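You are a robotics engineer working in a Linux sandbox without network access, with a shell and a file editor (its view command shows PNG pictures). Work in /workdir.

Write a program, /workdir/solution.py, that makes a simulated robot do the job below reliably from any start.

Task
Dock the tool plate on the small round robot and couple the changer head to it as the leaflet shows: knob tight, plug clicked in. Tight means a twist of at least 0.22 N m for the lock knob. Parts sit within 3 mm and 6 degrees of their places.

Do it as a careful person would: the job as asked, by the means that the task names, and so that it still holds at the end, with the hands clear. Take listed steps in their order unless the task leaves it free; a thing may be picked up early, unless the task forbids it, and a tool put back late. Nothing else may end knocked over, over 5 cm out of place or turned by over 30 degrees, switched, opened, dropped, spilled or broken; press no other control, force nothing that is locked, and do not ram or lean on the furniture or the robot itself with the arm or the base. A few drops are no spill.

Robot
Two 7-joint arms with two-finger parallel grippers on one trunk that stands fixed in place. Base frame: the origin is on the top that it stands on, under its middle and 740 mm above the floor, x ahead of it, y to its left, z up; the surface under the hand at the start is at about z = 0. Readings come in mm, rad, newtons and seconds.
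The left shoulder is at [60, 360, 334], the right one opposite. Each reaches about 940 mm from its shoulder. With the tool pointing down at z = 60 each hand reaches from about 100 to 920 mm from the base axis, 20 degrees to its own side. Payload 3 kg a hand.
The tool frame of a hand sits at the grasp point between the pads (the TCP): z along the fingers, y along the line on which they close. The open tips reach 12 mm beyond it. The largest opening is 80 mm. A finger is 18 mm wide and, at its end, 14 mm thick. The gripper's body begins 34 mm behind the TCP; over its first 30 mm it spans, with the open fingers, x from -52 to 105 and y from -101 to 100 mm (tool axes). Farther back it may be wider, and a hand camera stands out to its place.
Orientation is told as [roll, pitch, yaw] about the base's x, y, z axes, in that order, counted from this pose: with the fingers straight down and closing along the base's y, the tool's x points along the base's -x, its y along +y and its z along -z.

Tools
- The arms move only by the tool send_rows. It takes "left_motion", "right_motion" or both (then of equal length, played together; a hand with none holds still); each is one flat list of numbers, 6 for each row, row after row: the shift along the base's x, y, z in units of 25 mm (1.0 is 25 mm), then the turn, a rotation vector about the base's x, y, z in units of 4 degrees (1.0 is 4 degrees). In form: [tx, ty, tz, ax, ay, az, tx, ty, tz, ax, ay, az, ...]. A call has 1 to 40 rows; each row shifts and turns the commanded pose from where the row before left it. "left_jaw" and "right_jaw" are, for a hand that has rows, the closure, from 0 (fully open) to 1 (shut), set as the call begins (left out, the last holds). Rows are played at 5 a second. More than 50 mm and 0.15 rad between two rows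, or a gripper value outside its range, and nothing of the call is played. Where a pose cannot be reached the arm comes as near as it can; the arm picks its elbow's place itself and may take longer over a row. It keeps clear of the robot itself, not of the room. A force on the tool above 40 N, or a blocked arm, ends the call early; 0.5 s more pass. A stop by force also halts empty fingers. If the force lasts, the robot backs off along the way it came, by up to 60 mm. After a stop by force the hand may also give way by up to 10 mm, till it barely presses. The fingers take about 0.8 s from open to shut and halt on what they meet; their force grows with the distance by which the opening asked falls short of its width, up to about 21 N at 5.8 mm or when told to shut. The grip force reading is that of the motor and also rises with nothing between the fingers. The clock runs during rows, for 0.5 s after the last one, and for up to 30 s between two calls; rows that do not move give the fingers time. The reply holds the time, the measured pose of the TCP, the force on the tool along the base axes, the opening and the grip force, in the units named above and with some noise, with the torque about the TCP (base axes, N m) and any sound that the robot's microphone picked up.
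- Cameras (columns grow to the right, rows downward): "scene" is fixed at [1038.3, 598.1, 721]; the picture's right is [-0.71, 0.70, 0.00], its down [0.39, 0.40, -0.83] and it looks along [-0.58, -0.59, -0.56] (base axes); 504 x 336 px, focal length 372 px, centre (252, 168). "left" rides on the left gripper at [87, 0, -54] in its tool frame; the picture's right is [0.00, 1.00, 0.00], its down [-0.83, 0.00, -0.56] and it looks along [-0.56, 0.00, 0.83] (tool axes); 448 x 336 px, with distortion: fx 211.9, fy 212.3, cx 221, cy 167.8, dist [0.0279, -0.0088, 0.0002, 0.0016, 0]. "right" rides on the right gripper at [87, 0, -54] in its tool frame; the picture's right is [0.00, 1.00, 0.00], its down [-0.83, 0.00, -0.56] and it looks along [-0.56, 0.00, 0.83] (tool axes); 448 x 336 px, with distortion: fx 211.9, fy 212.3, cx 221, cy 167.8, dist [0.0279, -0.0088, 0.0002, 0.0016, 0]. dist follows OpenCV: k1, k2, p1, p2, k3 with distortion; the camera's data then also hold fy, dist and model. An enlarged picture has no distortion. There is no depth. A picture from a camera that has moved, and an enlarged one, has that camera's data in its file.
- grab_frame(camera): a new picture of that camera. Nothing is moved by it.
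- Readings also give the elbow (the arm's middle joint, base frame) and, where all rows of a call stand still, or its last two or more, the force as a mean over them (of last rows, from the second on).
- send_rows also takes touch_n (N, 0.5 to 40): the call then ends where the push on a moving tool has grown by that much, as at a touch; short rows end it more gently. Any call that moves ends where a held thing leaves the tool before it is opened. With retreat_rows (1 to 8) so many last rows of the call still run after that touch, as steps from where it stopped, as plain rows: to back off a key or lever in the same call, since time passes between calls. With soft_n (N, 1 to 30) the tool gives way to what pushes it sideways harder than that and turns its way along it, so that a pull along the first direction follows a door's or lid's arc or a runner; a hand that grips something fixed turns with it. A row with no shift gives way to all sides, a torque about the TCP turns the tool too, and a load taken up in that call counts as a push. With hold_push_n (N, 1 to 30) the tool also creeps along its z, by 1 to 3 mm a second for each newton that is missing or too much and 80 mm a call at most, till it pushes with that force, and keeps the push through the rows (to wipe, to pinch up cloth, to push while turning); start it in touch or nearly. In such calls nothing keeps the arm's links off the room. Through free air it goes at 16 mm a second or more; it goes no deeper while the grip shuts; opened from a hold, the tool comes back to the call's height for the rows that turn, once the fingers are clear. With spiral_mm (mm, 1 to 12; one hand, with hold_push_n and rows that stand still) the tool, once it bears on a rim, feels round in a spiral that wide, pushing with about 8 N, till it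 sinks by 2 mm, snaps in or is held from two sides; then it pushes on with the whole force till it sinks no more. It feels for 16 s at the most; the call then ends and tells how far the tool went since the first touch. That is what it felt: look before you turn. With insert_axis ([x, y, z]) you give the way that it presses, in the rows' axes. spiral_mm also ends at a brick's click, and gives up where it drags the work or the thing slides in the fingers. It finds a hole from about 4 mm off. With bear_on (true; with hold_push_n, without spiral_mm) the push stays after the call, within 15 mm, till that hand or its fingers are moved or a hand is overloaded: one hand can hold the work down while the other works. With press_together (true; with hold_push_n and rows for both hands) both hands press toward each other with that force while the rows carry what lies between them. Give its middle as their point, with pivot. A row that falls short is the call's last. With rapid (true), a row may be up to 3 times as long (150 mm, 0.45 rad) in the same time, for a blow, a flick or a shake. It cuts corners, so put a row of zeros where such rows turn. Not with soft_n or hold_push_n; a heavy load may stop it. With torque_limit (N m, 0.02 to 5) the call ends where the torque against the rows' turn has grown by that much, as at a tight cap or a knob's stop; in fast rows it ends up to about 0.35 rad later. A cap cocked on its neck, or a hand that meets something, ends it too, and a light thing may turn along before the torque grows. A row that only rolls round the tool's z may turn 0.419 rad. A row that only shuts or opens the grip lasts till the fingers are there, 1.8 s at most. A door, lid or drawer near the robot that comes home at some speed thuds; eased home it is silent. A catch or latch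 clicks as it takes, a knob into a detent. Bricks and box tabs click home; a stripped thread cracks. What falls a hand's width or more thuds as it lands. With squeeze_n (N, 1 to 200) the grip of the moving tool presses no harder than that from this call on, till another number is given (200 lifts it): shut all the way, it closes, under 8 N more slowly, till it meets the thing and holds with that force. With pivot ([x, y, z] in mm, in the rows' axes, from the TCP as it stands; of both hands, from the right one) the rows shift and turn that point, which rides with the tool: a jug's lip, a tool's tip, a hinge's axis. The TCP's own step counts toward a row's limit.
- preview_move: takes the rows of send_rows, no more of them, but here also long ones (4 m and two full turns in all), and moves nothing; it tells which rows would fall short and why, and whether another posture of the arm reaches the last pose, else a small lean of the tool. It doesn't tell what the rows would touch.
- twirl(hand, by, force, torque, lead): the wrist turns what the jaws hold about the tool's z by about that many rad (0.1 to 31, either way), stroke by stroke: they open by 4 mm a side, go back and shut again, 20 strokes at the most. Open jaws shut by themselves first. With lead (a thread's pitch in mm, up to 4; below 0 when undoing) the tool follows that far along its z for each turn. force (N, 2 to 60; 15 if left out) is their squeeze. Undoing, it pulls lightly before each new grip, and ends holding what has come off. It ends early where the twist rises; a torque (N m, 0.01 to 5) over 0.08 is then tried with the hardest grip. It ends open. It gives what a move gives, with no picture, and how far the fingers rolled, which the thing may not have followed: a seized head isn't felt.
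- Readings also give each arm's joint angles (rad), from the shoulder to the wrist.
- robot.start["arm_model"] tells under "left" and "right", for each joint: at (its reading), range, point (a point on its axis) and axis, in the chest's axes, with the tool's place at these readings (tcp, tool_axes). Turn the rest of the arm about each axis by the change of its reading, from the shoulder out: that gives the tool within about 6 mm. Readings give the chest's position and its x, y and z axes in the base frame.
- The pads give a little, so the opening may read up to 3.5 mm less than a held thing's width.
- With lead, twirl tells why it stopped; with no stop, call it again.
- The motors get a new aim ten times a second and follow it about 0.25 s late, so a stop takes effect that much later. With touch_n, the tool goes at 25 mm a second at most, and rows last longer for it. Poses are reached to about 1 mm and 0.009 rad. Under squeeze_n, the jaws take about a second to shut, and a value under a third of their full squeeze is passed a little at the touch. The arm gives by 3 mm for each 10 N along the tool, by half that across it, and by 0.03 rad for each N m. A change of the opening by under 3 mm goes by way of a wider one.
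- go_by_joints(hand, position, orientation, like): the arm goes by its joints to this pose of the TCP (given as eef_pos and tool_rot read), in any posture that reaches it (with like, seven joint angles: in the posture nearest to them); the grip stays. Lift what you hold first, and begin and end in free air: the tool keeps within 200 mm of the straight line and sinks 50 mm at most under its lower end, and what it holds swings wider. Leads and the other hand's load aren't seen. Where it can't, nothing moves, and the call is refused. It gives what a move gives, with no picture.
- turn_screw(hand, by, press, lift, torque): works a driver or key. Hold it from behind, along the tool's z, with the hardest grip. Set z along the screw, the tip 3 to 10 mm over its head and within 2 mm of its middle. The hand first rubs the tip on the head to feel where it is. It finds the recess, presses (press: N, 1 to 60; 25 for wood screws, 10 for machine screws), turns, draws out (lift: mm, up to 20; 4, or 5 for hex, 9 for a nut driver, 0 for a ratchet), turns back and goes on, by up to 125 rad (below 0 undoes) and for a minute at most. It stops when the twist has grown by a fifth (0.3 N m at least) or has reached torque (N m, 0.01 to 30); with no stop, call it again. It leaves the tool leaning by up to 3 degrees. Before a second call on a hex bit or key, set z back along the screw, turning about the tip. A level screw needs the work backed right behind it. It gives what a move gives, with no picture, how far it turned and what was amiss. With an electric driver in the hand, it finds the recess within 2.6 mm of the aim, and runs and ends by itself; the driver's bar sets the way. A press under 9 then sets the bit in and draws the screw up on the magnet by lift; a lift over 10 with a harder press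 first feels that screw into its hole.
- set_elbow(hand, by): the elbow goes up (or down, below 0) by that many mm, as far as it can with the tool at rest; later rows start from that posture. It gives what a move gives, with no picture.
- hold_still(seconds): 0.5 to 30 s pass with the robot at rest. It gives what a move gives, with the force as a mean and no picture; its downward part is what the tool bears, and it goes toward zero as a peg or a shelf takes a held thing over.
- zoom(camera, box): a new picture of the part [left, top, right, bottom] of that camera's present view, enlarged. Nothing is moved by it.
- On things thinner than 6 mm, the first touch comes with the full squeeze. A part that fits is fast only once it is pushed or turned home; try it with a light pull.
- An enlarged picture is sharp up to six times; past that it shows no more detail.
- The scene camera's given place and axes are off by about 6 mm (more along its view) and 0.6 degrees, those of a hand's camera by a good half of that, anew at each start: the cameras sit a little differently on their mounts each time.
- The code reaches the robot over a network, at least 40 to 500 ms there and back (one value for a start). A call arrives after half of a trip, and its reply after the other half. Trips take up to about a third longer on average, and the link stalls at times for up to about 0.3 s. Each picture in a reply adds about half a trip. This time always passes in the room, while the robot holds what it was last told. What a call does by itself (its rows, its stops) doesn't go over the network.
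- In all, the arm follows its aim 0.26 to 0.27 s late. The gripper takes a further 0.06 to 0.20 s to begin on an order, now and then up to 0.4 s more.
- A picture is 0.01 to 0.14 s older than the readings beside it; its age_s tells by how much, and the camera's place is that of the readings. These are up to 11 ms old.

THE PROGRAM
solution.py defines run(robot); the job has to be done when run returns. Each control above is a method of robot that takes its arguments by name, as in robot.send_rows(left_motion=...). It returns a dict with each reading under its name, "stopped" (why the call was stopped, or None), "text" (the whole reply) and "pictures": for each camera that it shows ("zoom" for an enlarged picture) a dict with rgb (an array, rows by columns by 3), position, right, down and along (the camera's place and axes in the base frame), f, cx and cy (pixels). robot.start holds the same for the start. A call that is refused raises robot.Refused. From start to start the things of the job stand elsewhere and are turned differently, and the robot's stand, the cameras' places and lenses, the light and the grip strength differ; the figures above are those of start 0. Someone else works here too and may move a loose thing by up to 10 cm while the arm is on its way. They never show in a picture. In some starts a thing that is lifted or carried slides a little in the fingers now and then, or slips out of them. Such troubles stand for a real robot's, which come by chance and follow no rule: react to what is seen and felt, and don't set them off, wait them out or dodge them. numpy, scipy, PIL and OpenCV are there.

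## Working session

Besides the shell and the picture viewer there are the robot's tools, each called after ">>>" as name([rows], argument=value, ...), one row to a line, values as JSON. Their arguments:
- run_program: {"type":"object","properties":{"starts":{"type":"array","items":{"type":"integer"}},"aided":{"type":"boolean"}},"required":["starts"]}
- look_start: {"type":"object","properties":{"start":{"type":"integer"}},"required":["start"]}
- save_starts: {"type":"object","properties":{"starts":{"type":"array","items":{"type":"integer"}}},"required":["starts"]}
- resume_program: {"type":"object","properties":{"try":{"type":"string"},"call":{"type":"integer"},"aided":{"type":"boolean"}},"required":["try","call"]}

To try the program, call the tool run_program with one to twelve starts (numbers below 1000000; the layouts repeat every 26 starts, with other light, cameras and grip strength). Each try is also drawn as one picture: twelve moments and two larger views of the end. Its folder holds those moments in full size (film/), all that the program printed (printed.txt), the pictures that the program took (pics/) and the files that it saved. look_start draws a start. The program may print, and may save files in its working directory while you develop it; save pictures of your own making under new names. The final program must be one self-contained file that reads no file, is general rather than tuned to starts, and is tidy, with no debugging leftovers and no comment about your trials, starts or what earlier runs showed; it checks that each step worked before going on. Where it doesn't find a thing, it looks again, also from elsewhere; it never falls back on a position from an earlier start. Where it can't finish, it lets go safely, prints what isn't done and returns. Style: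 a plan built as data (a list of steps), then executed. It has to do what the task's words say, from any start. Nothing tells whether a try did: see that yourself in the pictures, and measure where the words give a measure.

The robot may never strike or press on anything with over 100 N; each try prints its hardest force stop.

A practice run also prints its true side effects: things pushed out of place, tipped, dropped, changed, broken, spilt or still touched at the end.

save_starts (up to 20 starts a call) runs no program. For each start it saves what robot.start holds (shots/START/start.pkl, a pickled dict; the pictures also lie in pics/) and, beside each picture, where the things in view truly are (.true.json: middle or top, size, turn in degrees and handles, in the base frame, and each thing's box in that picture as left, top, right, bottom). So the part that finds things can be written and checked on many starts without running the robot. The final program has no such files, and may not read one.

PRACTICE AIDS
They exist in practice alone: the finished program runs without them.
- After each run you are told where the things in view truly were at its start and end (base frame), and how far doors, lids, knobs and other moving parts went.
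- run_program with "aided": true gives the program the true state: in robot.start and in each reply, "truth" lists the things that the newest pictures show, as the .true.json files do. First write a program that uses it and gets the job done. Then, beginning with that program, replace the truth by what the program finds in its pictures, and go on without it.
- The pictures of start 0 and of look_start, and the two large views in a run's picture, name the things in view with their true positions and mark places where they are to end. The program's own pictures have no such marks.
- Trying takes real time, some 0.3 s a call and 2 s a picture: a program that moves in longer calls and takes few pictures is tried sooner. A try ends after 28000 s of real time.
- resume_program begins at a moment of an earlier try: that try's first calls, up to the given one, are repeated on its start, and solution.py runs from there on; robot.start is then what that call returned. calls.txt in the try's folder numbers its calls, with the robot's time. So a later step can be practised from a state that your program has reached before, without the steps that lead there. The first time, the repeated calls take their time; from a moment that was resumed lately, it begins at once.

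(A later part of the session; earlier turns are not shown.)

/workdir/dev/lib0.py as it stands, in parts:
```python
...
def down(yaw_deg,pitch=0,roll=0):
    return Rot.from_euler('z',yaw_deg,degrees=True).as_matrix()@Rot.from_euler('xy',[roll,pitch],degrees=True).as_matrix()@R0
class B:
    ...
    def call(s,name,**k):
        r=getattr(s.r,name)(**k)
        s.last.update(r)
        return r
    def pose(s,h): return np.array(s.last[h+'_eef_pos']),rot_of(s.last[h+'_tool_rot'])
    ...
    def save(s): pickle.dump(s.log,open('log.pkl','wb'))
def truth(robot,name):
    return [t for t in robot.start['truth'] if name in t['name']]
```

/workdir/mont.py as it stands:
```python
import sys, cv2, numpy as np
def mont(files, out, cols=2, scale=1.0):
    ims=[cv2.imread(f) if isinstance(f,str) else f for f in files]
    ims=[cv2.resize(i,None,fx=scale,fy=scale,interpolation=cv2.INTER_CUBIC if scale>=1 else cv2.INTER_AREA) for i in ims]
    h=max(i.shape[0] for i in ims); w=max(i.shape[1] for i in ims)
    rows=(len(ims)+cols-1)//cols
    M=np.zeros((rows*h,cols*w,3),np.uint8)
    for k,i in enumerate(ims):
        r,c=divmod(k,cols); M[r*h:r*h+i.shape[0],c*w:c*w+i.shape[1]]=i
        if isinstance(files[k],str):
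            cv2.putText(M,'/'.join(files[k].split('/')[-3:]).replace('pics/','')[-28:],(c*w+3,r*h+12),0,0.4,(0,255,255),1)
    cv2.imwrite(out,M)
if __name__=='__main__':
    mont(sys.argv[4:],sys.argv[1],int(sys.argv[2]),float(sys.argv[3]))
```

View /workdir/v/a.png

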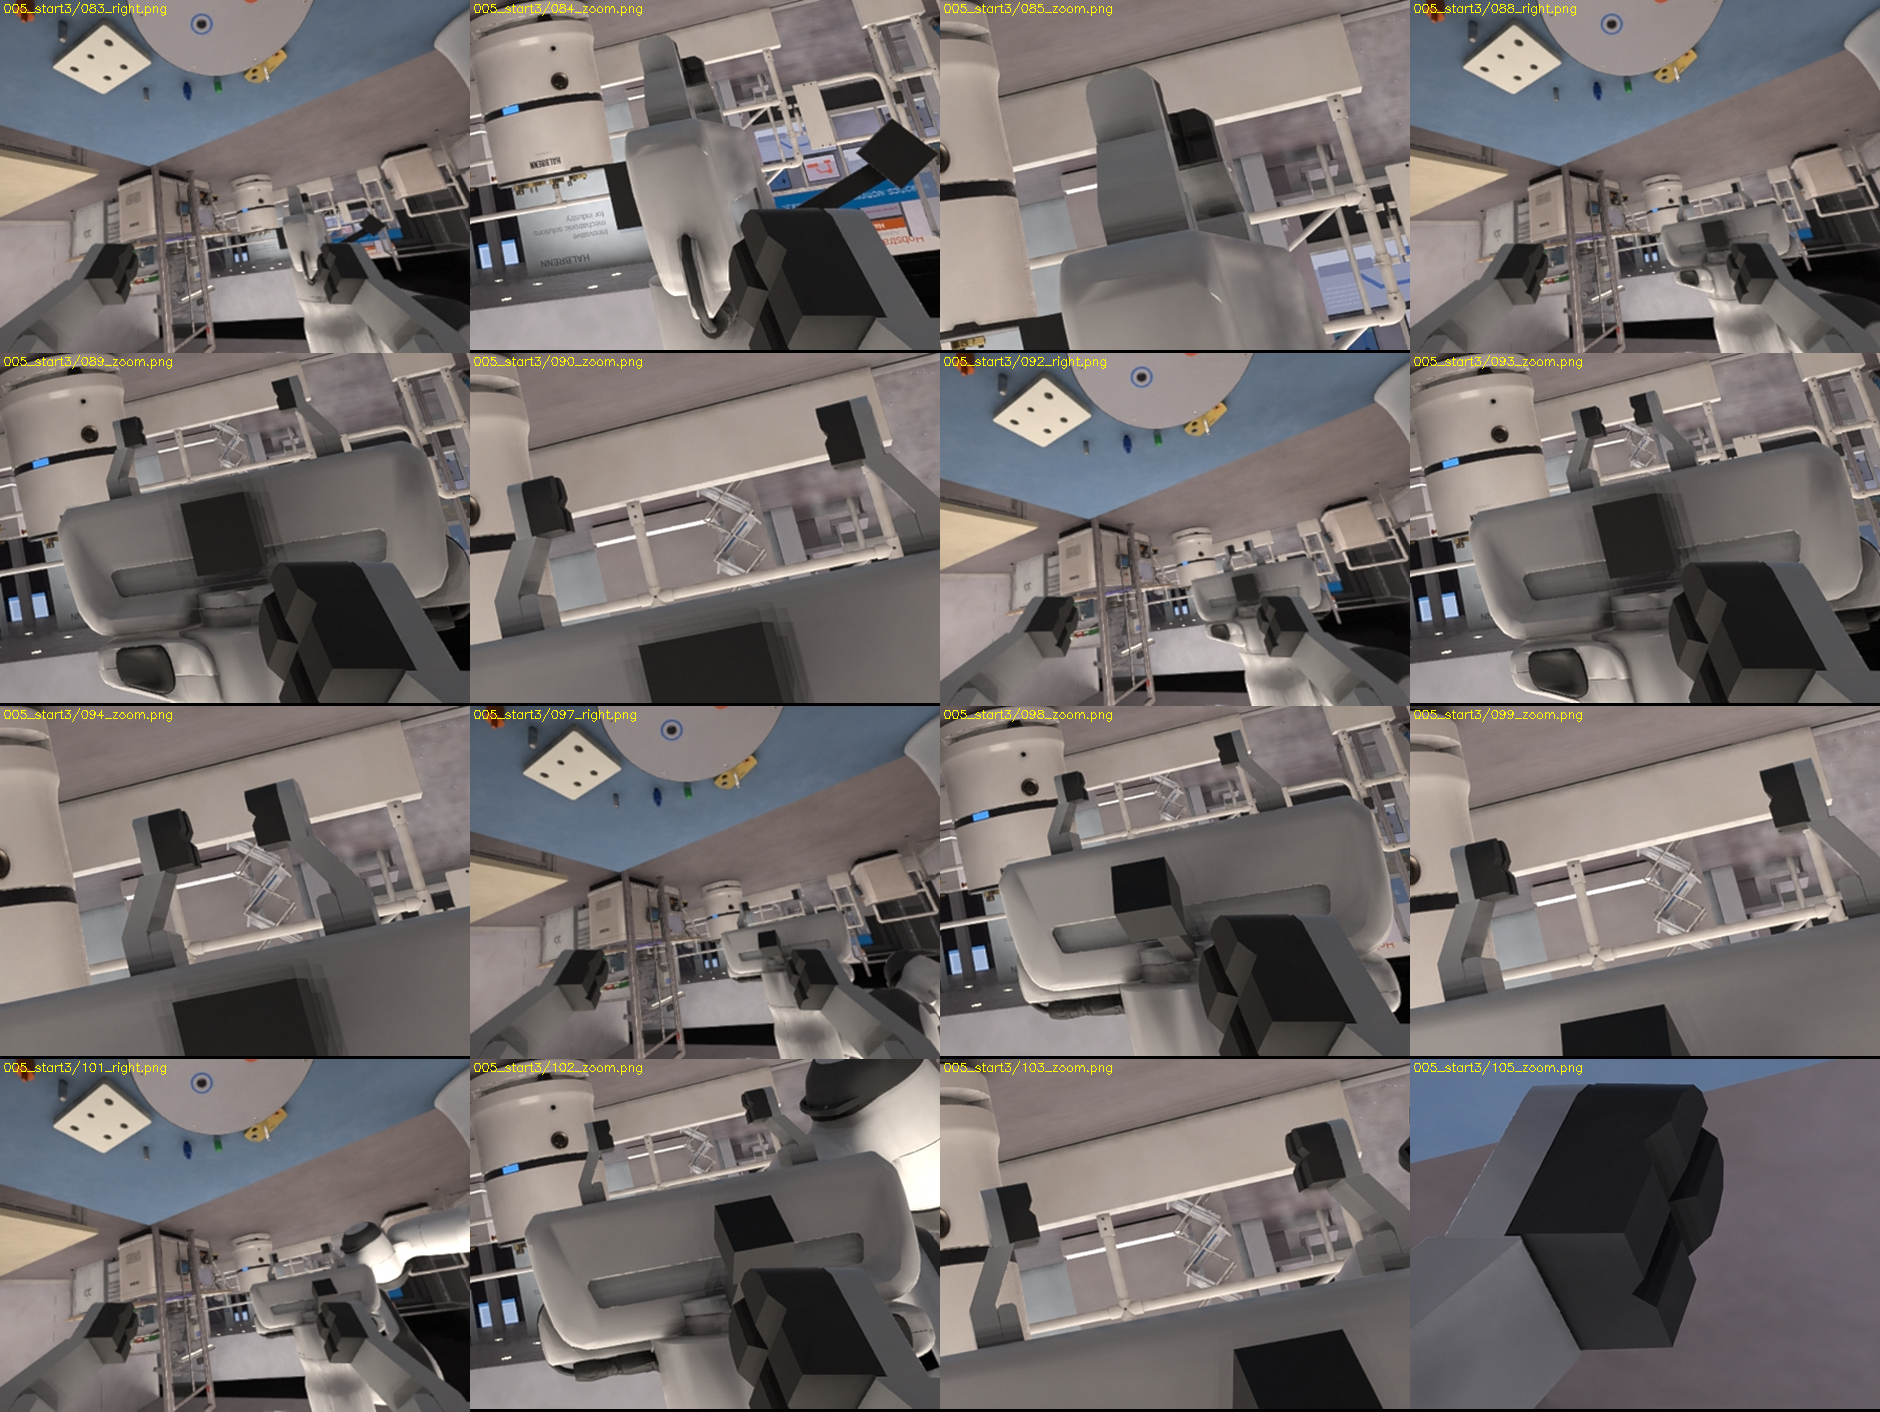

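```bash
cd /workdir; cat > dev/e4.py <<'EOF'
def run(robot):
    b=B(robot)
    rob=np.array(truth(robot,'round')[0]['centre'])
    bias={'left':np.array([-.6,-.7,0]),'right':np.array([.35,-.15,0])}
    park={'left':[400,430,400],'right':[400,-400,400]}
    cmd={h:b.pose(h) for h in park}
    def go(h,p,yaw=None,step=45,jaw=None,rest=0,fix=0,**k):
        p0,Ra=cmd[h]; R=Ra if yaw is None else down(yaw)
        p=np.array(p,float); d=p-p0; w=Rot.from_matrix(R@Ra.T).as_rotvec()
        n=int(max(1,np.ceil(np.linalg.norm(d)/step),np.ceil(np.linalg.norm(w)/0.14)))
        kw={h+'_motion':[float(x) for x in (list(d/n/25)+list(np.degrees(w)/n/4))*n+[0]*6*rest]}
        if jaw is not None: kw[h+'_jaw']=jaw
        r=b.call('send_rows',**kw,**k); cmd[h]=(p,R)
        p1,R1=b.pose(h)
        print(' ',h,np.round(p,1),'err',np.round(p1-p,1),np.round(np.degrees(Rot.from_matrix(R1@R.T).as_rotvec()),1),r['stopped'],'F',r[h+'_force'],r[h+'_ft_torque'],'w',r[h+'_gripper_width'],r[h+'_grasp_force'],r['time_s'],[k for k in r if k not in KEYS])
        if r['stopped']: cmd[h]=(p1,R)
        return r
    KEYS=set(robot.start)|{h+' joints allow a turn about the tool\'s z of' for h in park}
    def snap(h): 
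        r=robot.zoom(camera=h,box=[141,170,301,290]); p,R=b.pose(h); b.log.append(dict(tag='hand',h=h,p=p,R=R,pic=r['pictures']['zoom']))
    def pick(h,c,z,yaw,opening,off=(0,0)):
        c=np.array([c[0]+off[0],c[1]+off[1],0])+bias[h]
        go(h,[*cmd[h][0][:2],max(280,cmd[h][0][2])])
        go(h,c+[0,0,280],yaw,jaw=1-opening/80); go(h,c+[0,0,z+45]); snap(h); go(h,c+[0,0,z],step=15,touch_n=8)
        go(h,cmd[h][0],jaw=1,rest=5); snap(h); go(h,c+[0,0,280]); snap(h)
    def put(h,c,z,depth,yaw,opening,force=10,release=True):
        c=np.array([c[0],c[1],0])+bias[h]
        go(h,c+[0,0,280],yaw); go(h,c+[0,0,z+depth+4]); snap(h)
        r=go(h,c+[0,0,z-4],step=2,touch_n=force); print('   expected',z,'at',b.pose(h)[0]); snap(h)
        if release:
            go(h,cmd[h][0],jaw=1-opening/80,rest=5); go(h,c+[0,0,z+50]); snap(h); go(h,c+[0,0,280])
    def W(x,y): return rob[:2]-np.array([x,y])
    T=lambda n,i=0: truth(robot,n)[i]
    go('right',park['right'])
    print('blue'); pick('left',T('blue')['centre'],27,0,45,(2,0)); put('left',W(-38,0),117,10,0,40)
    go('left',park['left'])
    print('orange'); pick('right',T('orange')['centre'],27,0,45); put('right',W(38,0),117,10,0,40)
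    go('right',park['right'])
    print('plate'); c=np.array(T('plate')['centre']); y=T('plate')['yaw']+180
    go('left',[c[0],c[1],280],y,jaw=0); go('left',[c[0],c[1],45]); go('left',[c[0],c[1],14],step=2,touch_n=5); z=b.pose('left')[0][2]; snap('left')
    go('left',[c[0],c[1],60])
    pick('left',c,z+2,y,80); put('left',W(0,0),125+z+2,14,0,80)
    print('pin'); pick('left',T('pin',1)['centre'],28,0,35); put('left',W(20,15),157,12,37,30)
    go('left',park['left'])
    print('pin'); pick('right',T('pin',0)['centre'],28,0,35); put('right',W(-20,15),157,12,-37,30)
    go('right',park['right'])
    print('head'); c=np.array(T('head')['centre']); y=T('head')['yaw']; c=c+[1.6,2.1,0]
    pick('left',c,18,y,80); put('left',W(0,0),141+18,38,180,80)
    go('left',[400,100,300],90); go('left',park['left'],0)
    print('knob'); pick('right',T('knob')['centre'],14.5,-45,55); put('right',W(0,0),179+14.5-2,3,0,55,force=5,release=False)
    print(b.call('twirl',hand='right',by=20,lead=1.25,torque=0.3)['text']); snap('right')
    b.save()
EOF
cat dev/lib0.py dev/e4.py > solution.py
```

```text
(no output)
```

>>> run_program(starts=[3], aided=true)

```text
start 3: the program ran to its end; ended at 193 s after 136 calls; force stops 0; side effects: none; picture: runs/006_start3/film.png
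truly, at the start (base frame, mm): blue rest post middle [689.0, 96.0, 25.0], turned -78.0 degrees; orange rest post middle [754.0, -186.0, 25.0], turned -28.0 degrees; oval tool plate middle [507.0, 152.0, 27.0], turned -153.0 degrees; guide pin middle [757.0, -137.0, 18.0], turned -165.0 degrees; guide pin middle [776.0, 49.0, 18.0], turned -31.0 degrees; changer head middle [269.0, -46.0, 13.0], turned 54.0 degrees; lock knob middle [672.0, -208.0, 9.0], turned 147.0 degrees; code plug middle [620.0, 123.0, 22.0], turned -131.0 degrees; leaflet middle [741.0, -386.0, 133.0], turned -173.0 degrees; small round robot middle [500.0, -80.0, 50.0], turned -180.0 degrees; peg holder middle [770.0, -60.0, 9.0], turned -180.0 degrees
truly, at the end (base frame, mm): blue rest post middle [538.0, -80.0, 113.0], turned -79.0 degrees; orange rest post middle [462.0, -80.0, 113.0], turned -29.0 degrees; oval tool plate middle [455.0, 172.0, 27.0], turned -151.0 degrees; guide pin middle [520.0, -95.0, 118.0], turned 158.0 degrees; guide pin middle [480.0, -96.0, 118.0], turned 5.0 degrees; changer head middle [246.0, -82.0, 13.0], turned 83.0 degrees; lock knob middle [672.0, -208.0, 9.0], turned 147.0 degrees; code plug middle [620.0, 123.0, 22.0], turned -131.0 degrees; small round robot middle [500.0, -80.0, 50.0], turned -180.0 degrees; peg holder middle [770.0, -72.0, 9.0], turned -179.0 degrees; leaflet middle [741.0, -386.0, 133.0], turned -173.0 degrees
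01, 0.0] w 79.7 0.1 170.8 []
  left [400. 430. 400.] err [-137.5   20.    -1.1] [ -0.2  -0.2 -75.8] None F [-0.6, 0.2, 0.1] [-0.02, 0.02, 0.01] w 79.7 0.0 173.9 []
knob
  right [ 400. -400.  400.] err [ 0.5 -0.2 -0.1] [ 0.2  0.  -0.1] None F [0.1, 0.0, -0.5] [0.0, 0.0, 0.0] w 30.0 0.1 175.5 ['left_mean force', 'right_mean force']
  right [ 672.4 -208.2  280. ] err [-1.1 -0.  -1.4] [0.1 0.1 0.1] None F [0.5, 0.2, -0.1] [-0.02, -0.02, 0.03] w 55.0 0.1 177.8 []
  right [ 672.4 -208.2   59.5] err [ 0.9 -0.4  0. ] [ 0.2 -0.   0.1] None F [-0.7, -0.7, 1.4] [-0.01, -0.01, -0.02] w 55.0 0.1 179.4 []
  right [ 672.4 -208.2   14.5] err [ 1.1 -1.2 32. ] [0.3 0.  0.1] stopped in row 2 (right hand): the force on the tool changed by as much as was asked; the commanded pose now lies on the row's line, as far along as the tool got F [-0.2, -0.4, -0.3] [0.0, 0.03, 0.01] w 55.0 0.1 181.0 ['stopped in row 2 (right hand)']
  right [ 673.5 -209.4   46.5] err [-0.2  0.8  0.8] [0.3 0.1 0.2] None F [0.7, -1.6, -0.4] [0.08, 0.07, 0.06] w 0.0 29.1 183.5 ['left_mean force', 'right_mean force']
  right [ 672.4 -208.2  280. ] err [-1.8  0.8 -0.9] [ 0.1 -0.1  0.1] None F [0.9, 0.7, -0.3] [-0.01, 0.02, -0.03] w 0.0 29.7 185.4 []
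  right [500.4 -80.2 280. ] err [-1.9 -0.4 -0.5] [-0.1 -0.3 -0. ] None F [-0.2, 0.0, 0.0] [0.01, -0.02, -0.01] w 0.0 28.4 187.4 []
  right [500.4 -80.2 198.5] err [-2.4  0.2  0.1] [-0.  -0.2 -0.2] None F [0.5, 0.4, -0.9] [-0.01, -0.02, -0.01] w 0.0 29.0 188.4 []
  right [500.4 -80.2 187.5] err [-1.7  0.5 -0.1] [-0.  -0.2 -0.2] None F [-0.6, -0.5, 0.0] [-0.01, 0.0, -0.01] w 0.0 28.6 190.4 []
   expected 191.5 at [498.7 -79.7 187.4]
time_s: 192.7
left_eef_pos: [262.5, 449.8, 398.9]
left_tool_rot: [0.0, -0.002, -1.321]
left_force: [0.0, -0.1, 0.0]
left_mean force: [-0.04, 0.1, 0.14]
left_ft_torque: [0.0, 0.01, 0.0]
left_gripper_width: 79.7
left_grasp_force: 0.1
left_joint angles: [0.091, -1.218, -0.321, 2.744, -0.3, 1.597, -1.354]
left_elbow: [-205.7, 409.5, 517.5]
right_eef_pos: [498.7, -79.8, 187.5]
right_tool_rot: [0.0, -0.003, -0.004]
right_force: [0.1, -0.2, -1.1]
right_mean force: [-0.15, 0.0, 0.05]
right_ft_torque: [0.0, -0.05, 0.0]
right_gripper_width: 0.0
right_grasp_force: 29.0
right_joint angles: [0.503, 0.131, 0.065, 2.318, -0.016, 0.691, 0.585]
right_elbow: [167.0, -299.2, 638.3]
chest position: [0.1, -0.1, 334.1]
chest axes: [[1.0, 0.0, 0.0], [0.0, 1.0, 0.0], [0.0, 0.0, 1.0]]
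fingers rolled: 0.0
strokes: 0
stopped: the jaws are shut, and hold nothing
```

```bash
cd /workdir; sed -e "s/; the commanded pose now lies on the row's line, as far along as the tool got//; s/\['left_mean force', 'right_mean force'\]//; s/the force on the tool changed by as much as was asked/touch/" runs/006_start3/printed.txt | cut -c1-210 | head -100
```

```text
  right [ 400. -400.  400.] err [ 1.1 -0.4  0.7] [0. 0. 0.] None F [-0.3, 0.3, -0.1] [0.01, 0.01, 0.01] w 79.9 0.1 2.6 []
blue
  left [586.5 187.8 304.5] err [ 0.  -0.1  0. ] [0. 0. 0.] None F [-0.5, 0.4, 1.0] [-0.01, 0.01, -0.02] w 80.2 0.0 3.4 
  left [690.4  95.3 280. ] err [0.2 0.2 0.2] [ 0.1  0.2 -0. ] None F [0.8, 0.4, 0.1] [0.02, 0.01, -0.03] w 45.1 0.0 4.8 []
  left [690.4  95.3  72. ] err [ 0.3 -0.1 -1.2] [0. 0. 0.] None F [-0.5, -0.2, 0.6] [0.02, -0.02, -0.01] w 45.1 0.1 6.4 []
  left [690.4  95.3  27. ] err [ 0.3  0.5 -0.5] [0. 0. 0.] None F [-0.2, 0.1, -0.1] [0.03, 0.02, 0.0] w 45.1 0.0 9.0 []
  left [690.4  95.3  27. ] err [ 0.3  0.5 -0.3] [0. 0. 0.] None F [0.6, -0.1, -0.1] [-0.02, 0.02, 0.03] w 19.1 43.7 11.6 
  left [690.4  95.3 280. ] err [0.  0.6 0.9] [0.  0.1 0. ] None F [0.0, 0.4, -1.2] [0.03, 0.01, -0.01] w 19.1 43.8 13.6 []
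  left [537.4 -80.7 280. ] err [ 0.   0.3 -0.3] [0. 0. 0.] None F [0.1, 0.7, -0.2] [-0.04, 0.03, -0.03] w 19.1 43.6 15.6 []
  left [537.4 -80.7 131. ] err [0.1 0.  0.4] [ 0.  -0.1  0. ] None F [0.6, -0.5, 0.4] [0.0, -0.01, 0.01] w 19.1 43.6 17.0 []
  left [537.4 -80.7 113. ] err [1.5 0.5 2. ] [ 0.  -0.2  0.1] None F [4.5, 0.7, 0.8] [0.0, -0.05, -0.02] w 19.1 43.8 19.6 []
   expected 117 at [538.9 -80.2 115. ]
  left [537.4 -80.7 113. ] err [1.6 0.5 1.9] [ 0.  -0.2  0. ] None F [-0.5, -0.5, -0.1] [0.01, 0.0, 0.01] w 39.9 0.0 22.3 
  left [537.4 -80.7 167. ] err [-0.5  0.7  0.6] [ 0.  -0.2  0.1] None F [-0.4, -0.1, -0.1] [0.02, 0.03, -0.04] w 39.9 0.0 23.4 []
  left [537.4 -80.7 280. ] err [-0.9  0.   1.5] [ 0.  -0.3  0. ] None F [0.4, 0.2, -0.5] [0.0, 0.02, -0.03] w 39.9 0.2 24.7 []
  left [400. 430. 400.] err [ 1.5 -0.4 -0.2] [ 0.  -0.2  0. ] None F [-0.1, 0.4, 0.1] [0.02, 0.01, -0.01] w 39.9 0.0 28.7 []
orange
  right [ 400. -400.  400.] err [ 0.6 -0.9  0.7] [0. 0. 0.] None F [0.1, -0.2, 0.6] [-0.02, 0.07, -0.01] w 79.9 0.1 30.3 
  right [ 754.4 -186.2  280. ] err [ 0.2 -1.   0.8] [0. 0. 0.] None F [-0.6, -0.3, 0.0] [0.01, 0.03, -0.02] w 44.8 0.0 33.7 []
  right [ 754.4 -186.2   72. ] err [ 0.9 -1.7  0.2] [0. 0. 0.] None F [0.9, 0.5, -0.4] [0.0, -0.01, 0.0] w 44.8 0.0 36.1 []
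  right [ 754.4 -186.2   27. ] err [ 0.6 -0.7  0.4] [0. 0. 0.] None F [-0.4, 0.3, 0.1] [0.01, -0.02, 0.02] w 44.8 0.0 38.6 []
  right [ 754.4 -186.2   27. ] err [ 0.5 -0.8  0. ] [0. 0. 0.] None F [-0.7, -0.2, 0.1] [-0.03, 0.04, -0.01] w 19.1 43.8 40.9 
  right [ 754.4 -186.2  280. ] err [-0.6 -0.9  2. ] [0. 0. 0.] None F [-0.1, -1.0, -0.6] [0.02, -0.04, -0.01] w 19.1 44.8 42.8 []
  right [462.4 -80.2 280. ] err [-1.1 -0.9  0.2] [0. 0. 0.] None F [-0.7, -0.1, 0.4] [0.02, 0.01, 0.03] w 19.1 43.9 45.0 []
  right [462.4 -80.2 131. ] err [-0.6 -0.9  1.1] [0. 0. 0.] None F [-0.4, 0.1, 0.2] [0.02, -0.03, 0.04] w 19.1 43.8 46.4 []
  right [462.4 -80.2 113. ] err [ 0.4 -0.   1.8] [0. 0. 0.] None F [-0.7, -0.1, 1.4] [0.0, -0.02, 0.02] w 19.1 44.4 49.0 []
   expected 117 at [462.8 -80.2 114.8]
  right [462.4 -80.2 113. ] err [ 0.3 -0.4  1. ] [0. 0. 0.] None F [0.0, -0.4, -0.4] [0.0, 0.01, -0.02] w 40.0 0.1 51.2 
  right [462.4 -80.2 167. ] err [-0.8 -0.8  1.6] [ 0.  -0.1  0. ] None F [0.4, 0.2, 0.9] [0.03, -0.02, 0.03] w 40.0 0.0 52.2 []
  right [462.4 -80.2 280. ] err [-0.7 -0.9  0.4] [ 0.  -0.1  0. ] None F [0.2, -0.3, 0.1] [0.0, 0.01, -0.04] w 40.0 0.0 53.6 []
  right [ 400. -400.  400.] err [-0.9 -0.8 -0.2] [ 0.2 -0.1  0.1] None F [0.5, 0.1, -1.1] [-0.03, 0.0, -0.03] w 40.0 0.1 55.8 []
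plate
  left [507. 152. 280.] err [ 1.1 -0.6  0.9] [ 0.3 -0.  -0. ] None F [-0.5, 0.1, -0.3] [0.01, -0.01, 0.03] w 80.0 0.0 58.3 []
  left [507. 152.  45.] err [-0.6 -0.1  0. ] [ 0.1  0.  -0. ] None F [-0.4, -0.7, 0.1] [0.04, 0.0, -0.01] w 80.0 0.0 60.9 []
  left [507. 152.  14.] err [-0.9  0.2 14.2] [0.2 0.1 0. ] stopped in row 12 (left hand): touch F [-0.1, 0.1, 0.2] [0.02, 0.01, 0.02] w 79.9 0.0 63.8 ['stopped in row 12 (left hand)']
  left [507. 152.  60.] err [ 1.7  0.7 -0.6] [ 0.2 -0.1  0. ] None F [-0.2, -0.3, 0.3] [0.02, 0.02, -0.02] w 80.0 0.0 64.8 []
  left [507. 152. 280.] err [1.2 0.2 0.9] [ 0.1 -0.1 -0. ] None F [-0.4, -0.1, -0.5] [0.0, 0.01, 0.01] w 80.0 0.0 66.4 []
  left [506.4 151.3 280. ] err [1.1 0.5 0.5] [ 0.1 -0.1 -0. ] None F [0.0, -0.6, -0.4] [0.02, -0.02, 0.01] w 80.0 0.1 67.2 []
  left [506.4 151.3  75.2] err [ 0.1 -1.   0.3] [ 0.1  0.1 -0.1] None F [0.2, 0.6, -0.7] [0.0, -0.03, 0.0] w 80.0 0.0 68.8 []
  left [506.4 151.3  30.2] err [ 0.  -0.2 -0.4] [ 0.1  0.1 -0.1] None F [0.5, -0.1, -0.4] [-0.03, 0.01, 0.01] w 80.0 0.0 71.4 []
  left [506.4 151.3  30.2] err [ 0.1 -0.1 -0.3] [ 0.1 -0.1  0. ] None F [0.6, 0.3, 0.3] [-0.03, -0.01, 0.02] w 0.1 33.8 73.8 
  left [506.4 151.3 280. ] err [ 0.7 -0.4 -0.4] [ 0.1 -0.1  0. ] None F [-0.8, 0.0, 0.6] [0.02, 0.01, -0.02] w 0.1 34.2 75.8 []
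  left [499.4 -80.7 280. ] err [ 0.1 -0.2 -0.7] [-0.   0.1  0.3] None F [-0.2, -0.6, 0.7] [0.0, 0.03, -0.01] w 0.1 34.2 77.8 []
  left [499.4 -80.7 173.2] err [ 1.1 -0.2  0.4] [-0.1  0.1  0.3] None F [0.6, -0.4, -0.5] [0.02, -0.02, -0.01] w 0.1 34.0 79.0 []
  left [499.4 -80.7 151.2] err [ 0.6 -0.2 -0.3] [-0.1  0.1  0.3] None F [0.1, -0.7, 0.1] [0.0, 0.0, 0.01] w 0.1 34.4 82.0 []
   expected 155.2 at [500.  -80.9 150.9]
  left [499.4 -80.7 151.2] err [ 0.5 -0.2 -0.7] [-0.1  0.1  0.3] None F [0.7, 0.4, 0.4] [0.02, -0.02, 0.0] w 79.7 0.0 84.5 
  left [499.4 -80.7 205.2] err [-0.2  0.7 -0.9] [-0.1  0.1  0.3] None F [0.6, -0.5, -0.4] [0.02, 0.01, -0.04] w 79.7 0.2 85.5 []
  left [499.4 -80.7 280. ] err [0.1 0.5 0.1] [-0.1  0.1  0.3] None F [0.3, -0.4, 1.1] [-0.01, 0.02, 0.04] w 79.7 0.0 86.7 []
pin
  left [499.4 -80.7 280. ] err [ 0.3  0.5 -0.4] [-0.1  0.1  0.3] None F [0.2, 0.3, 0.1] [0.0, -0.03, 0.04] w 79.7 0.0 87.5 
  left [775.4  48.3 280. ] err [ 0.3  0.6 -0.7] [0.  0.1 0. ] None F [0.2, 0.3, 0.0] [0.01, 0.02, 0.01] w 35.4 0.1 89.6 []
  left [775.4  48.3  73. ] err [ 0.8 -0.6  0.9] [ 0.  -0.1  0.1] None F [0.1, 0.2, 2.0] [-0.05, 0.03, 0.02] w 35.4 0.1 91.2 []
  left [775.4  48.3  28. ] err [ 0.5 -0.1 -0.4] [0.1 0.  0.1] None F [0.3, 1.1, -1.2] [0.04, -0.01, 0.0] w 35.4 0.1 93.8 []
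  left [775.4  48.3  28. ] err [ 0.6  0.1 -0.3] [ 0.1 -0.1  0.1] None F [0.6, 0.1, -0.3] [0.0, -0.01, -0.01] w 11.3 44.3 96.0 
  left [775.4  48.3 280. ] err [-0.3  0.4 -1.3] [0.1 0.1 0.1] None F [-0.2, -0.8, -1.3] [0.03, 0.01, 0.02] w 11.3 44.0 98.0 []
  left [479.4 -95.7 280. ] err [-0.2 -1.  -0.9] [-0.1 -0.2  0. ] None F [-0.2, -0.2, -0.1] [0.0, 0.04, -0.01] w 11.3 44.5 100.3 []
  left [479.4 -95.7 173. ] err [ 1.1 -0.9 -0.3] [-0.2 -0.1 -0.2] None F [0.6, -0.5, -0.2] [-0.04, 0.01, -0.04] w 11.3 44.2 101.6 []
  left [479.4 -95.7 153. ] err [ 0.4 -0.2 -0.5] [-0.2 -0.1 -0.2] None F [1.1, -0.7, -0.4] [-0.01, -0.02, -0.01] w 11.3 43.9 104.3 []
   expected 157 at [479.8 -95.9 152.5]
  left [479.4 -95.7 153. ] err [ 0.4 -0.2 -0.4] [-0.2 -0.1 -0.2] None F [0.3, 0.0, 0.8] [0.01, -0.05, 0.01] w 30.0 0.1 106.5 
  left [479.4 -95.7 207. ] err [-0.1 -0.5 -0.6] [-0.2 -0.1 -0.1] None F [0.3, -0.7, 0.2] [-0.03, -0.04, -0.05] w 30.0 0.0 107.5 []
  left [479.4 -95.7 280. ] err [-1.1 -0.3 -0.7] [-0.2 -0.1 -0.1] None F [0.0, -1.0, -0.6] [0.02, 0.0, 0.01] w 30.0 0.1 108.8 []
  left [400. 430. 400.] err [ 1.8 -2.1 -1.8] [-0.1 -0.1 -0.2] None F [0.7, -0.6, -1.4] [-0.02, -0.04, 0.04] w 30.0 0.2 112.8 []
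pin
  right [ 400. -400.  400.] err [-0.3 -0.6 -0.2] [0. 0. 0.] None F [-0.3, 0.4, -0.9] [-0.06, -0.01, -0.01] w 40.0 0.1 113.7 
  right [ 757.4 -137.2  280. ] err [-0.6 -1.2  0.4] [0. 0. 0.] None F [1.0, 0.8, -0.3] [-0.01, 0.01, -0.01] w 34.9 0.1 117.2 []
  right [ 757.4 -137.2   73. ] err [ 0.1 -0.7 -0.4] [0. 0. 0.] None F [0.2, 0.3, -0.5] [-0.01, -0.04, 0.0] w 34.9 0.0 119.6 []
  right [ 757.4 -137.2   28. ] err [ 0.4 -0.3  2.2] [ 0.1 -0.1  0.1] None F [-2.1, -0.4, 5.0] [0.11, 0.03, 0.04] w 34.9 0.0 122.2 []
  right [ 757.4 -137.2   28. ] err [ 0.5 -1.4  2.1] [ 0.3 -0.2  0. ] None F [-0.1, -0.1, 3.5] [0.04, 0.0, -0.01] w 10.9 44.2 124.4 
  right [ 757.4 -137.2  280. ] err [-1.6  0.5 -1.4] [0.2 0.  0. ] None F [0.0, -0.3, -0.7] [-0.01, 0.03, 0.01] w 10.9 43.7 126.4 []
  right [520.4 -95.2 280. ] err [ 0.4 -1.  -1.4] [-0.2 -0.2 -0.3] None F [0.0, 0.0, 0.7] [0.01, -0.01, 0.02] w 10.8 44.0 128.5 []
  right [520.4 -95.2 173. ] err [ 0.2 -1.  -0.8] [-0.2 -0.4 -0.2] None F [-0.1, -0.6, -0.1] [0.03, 0.03, -0.02] w 10.8 43.9 129.7 []
  right [520.4 -95.2 153. ] err [ 0.  -0.9 -0.5] [-0.2 -0.2 -0.2] None F [0.0, 0.4, -1.2] [0.01, 0.01, 0.01] w 10.8 43.9 132.5 []
   expected 157 at [520.4 -96.1 152.5]
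  right [520.4 -95.2 153. ] err [ 0.1 -0.8 -0.5] [-0.4  0.2 -0.2] None F [-0.2, 0.1, 0.6] [-0.01, 0.01, 0.0] w 30.0 0.0 134.7 
  right [520.4 -95.2 207. ] err [-0.6 -1.8 -0.3] [-0.3  0.1 -0.2] None F [0.5, -0.1, 0.1] [-0.01, -0.03, 0.02] w 30.0 0.2 135.7 []
  right [520.4 -95.2 280. ] err [-0.2 -1.1 -0.4] [-0.3  0.1 -0.2] None F [-0.7, 0.9, -1.2] [-0.01, -0.01, -0.01] w 30.0 0.1 136.9 []
  right [ 400. -400.  400.] err [ 0.5 -0.4 -0.1] [ 0.2  0.  -0.1] None F [0.1, 0.5, 0.7] [0.01, -0.01, -0.02] w 30.0 0.0 139.9 []
head
  left [400. 430. 400.] err [ 1.7 -2.  -1.7] [-0.1 -0.1 -0.2] None F [-0.5, 0.2, 0.0] [-0.02, -0.01, 0.0] w 30.0 0.1 140.7 
  left [270.  -44.6 280. ] err [ 0.5 -2.1 -0.7] [ 0.4 -0.1  0.1] None F [0.5, -0.2, 0.1] [0.01, 0.01, 0.01] w 79.9 0.1 143.7 []
  left [270.  -44.6  63. ] err [ 0.3 -1.9 -1.3] [0.  0.  0.1] None F [-0.4, -0.2, -0.8] [-0.01, 0.0, -0.03] w 79.9 0.1 146.0 []
  left [270.  -44.6  18. ] err [ 1.2 -1.8 -1.8] [0.  0.  0.1] None F [-0.4, -0.8, 0.3] [-0.01, 0.0, 0.01] w 79.9 0.0 148.6 []
  left [270.  -44.6  18. ] err [ 0.8 -1.5 -1.8] [0.  0.  0.1] None F [-0.4, 1.0, 1.5] [0.05, -0.28, 0.05] w 53.9 43.9 150.8 
  left [270.  -44.6 280. ] err [ 0.9 -1.3 -3.1] [0.1 0.1 0.1] None F [-0.2, 0.0, -5.7] [-0.01, 0.05, 0.03] w 53.9 43.6 152.8 []
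  left [499.4 -80.7 280. ] err [-137.7   20.7   -0.9] [  0.1  -0.1 -75.7] None F [0.2, -0.4, -3.7] [0.01, -0.02, 0.0] w 53.9 44.1 156.1 ['left hand out of reach, approached as far as the arm can']
  left [499.4 -80.7 201. ] err [-136.7   19.5   -0.7] [  0.    0.  -75.7] None F [0.3, 0.4, -4.5] [0.03, -0.04, -0.01] w 53.9 43.8 157.1 []
  left [499.4 -80.7 155. ] err [-137.2   19.7   -0.2] [  0.1  -0.1 -75.7] None F [-0.4, 0.3, -4.1] [-0.01, 0.02, -0.01] w 53.9 44.2 162.5 []
   expected 159 at [362.2 -61.  154.8]
  left [499.4 -80.7 155. ] err [-1.372e+02  1.970e+01 -1.000e-01] [  0.1  -0.1 -75.7] None F [0.6, 0.1, 0.6] [0.01, 0.02, -0.01] w 79.7 0.1 164.8 
  left [499.4 -80.7 209. ] err [-137.6   20.7   -1.1] [  0.1  -0.1 -75.7] None F [-0.7, 0.0, 0.6] [-0.01, 0.03, -0.02] w 79.7 0.1 166.6 []
  left [499.4 -80.7 280. ] err [-137.5   19.5   -1.5] [  0.1  -0.1 -75.6] None F [-0.4, 0.2, -0.5] [0.02, -0.01, 0.0] w 79.7 0.1 167.8 []
  left [400. 100. 300.] err [-138.    20.2   -0.2] [ -0.2  -0.4 -76.2] None F [0.0, -0.7, -0.4] [-0.03, -0.01, 0.0] w 79.7 0.1 170.8 []
  left [400. 430. 400.] err [-137.5   20.    -1.1] [ -0.2  -0.2 -75.8] None F [-0.6, 0.2, 0.1] [-0.02, 0.02, 0.01] w 79.7 0.0 173.9 []
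knob
  right [ 400. -400.  400.] err [ 0.5 -0.2 -0.1] [ 0.2  0.  -0.1] None F [0.1, 0.0, -0.5] [0.0, 0.0, 0.0] w 30.0 0.1 175.5 
  right [ 672.4 -208.2  280. ] err [-1.1 -0.  -1.4] [0.1 0.1 0.1] None F [0.5, 0.2, -0.1] [-0.02, -0.02, 0.03] w 55.0 0.1 177.8 []
  right [ 672.4 -208.2   59.5] err [ 0.9 -0.4  0. ] [ 0.2 -0.   0.1] None F [-0.7, -0.7, 1.4] [-0.01, -0.01, -0.02] w 55.0 0.1 179.4 []
  right [ 672.4 -208.2   14.5] err [ 1.1 -1.2 32. ] [0.3 0.  0.1] stopped in row 2 (right hand): touch F [-0.2, -0.4, -0.3] [0.0, 0.03, 0.01] w 55.0 0.1 181.0 ['stopped in row 2 (right hand)']
```

View /workdir/runs/006_start3/film.png

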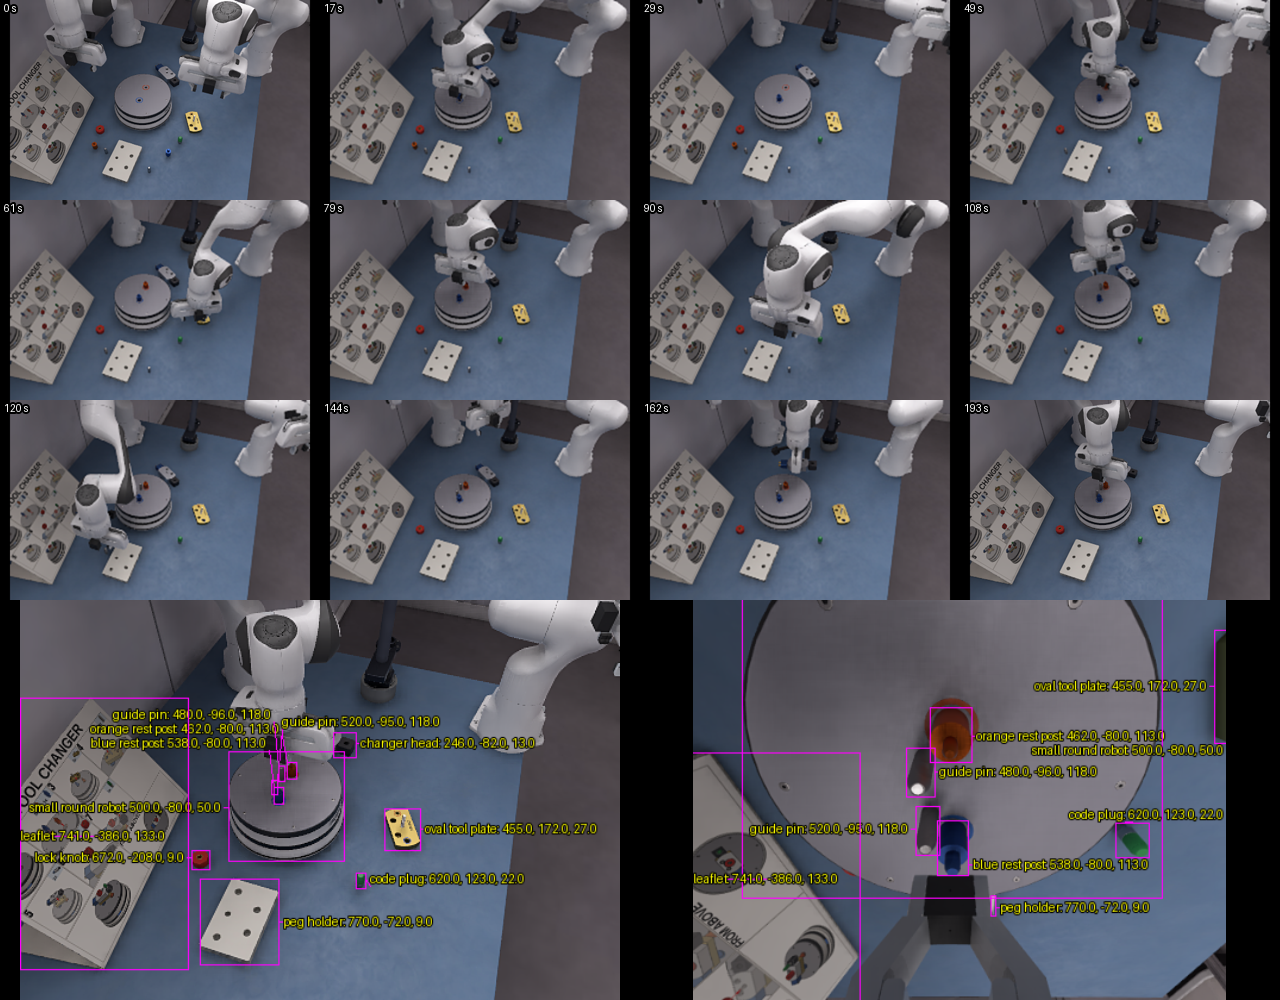

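```bash
cd /workdir; python3 mont.py v/a.png 6 0.7 $(ls runs/006_start3/pics/*zoom.png | head -37)
```

```text
(no output)
```

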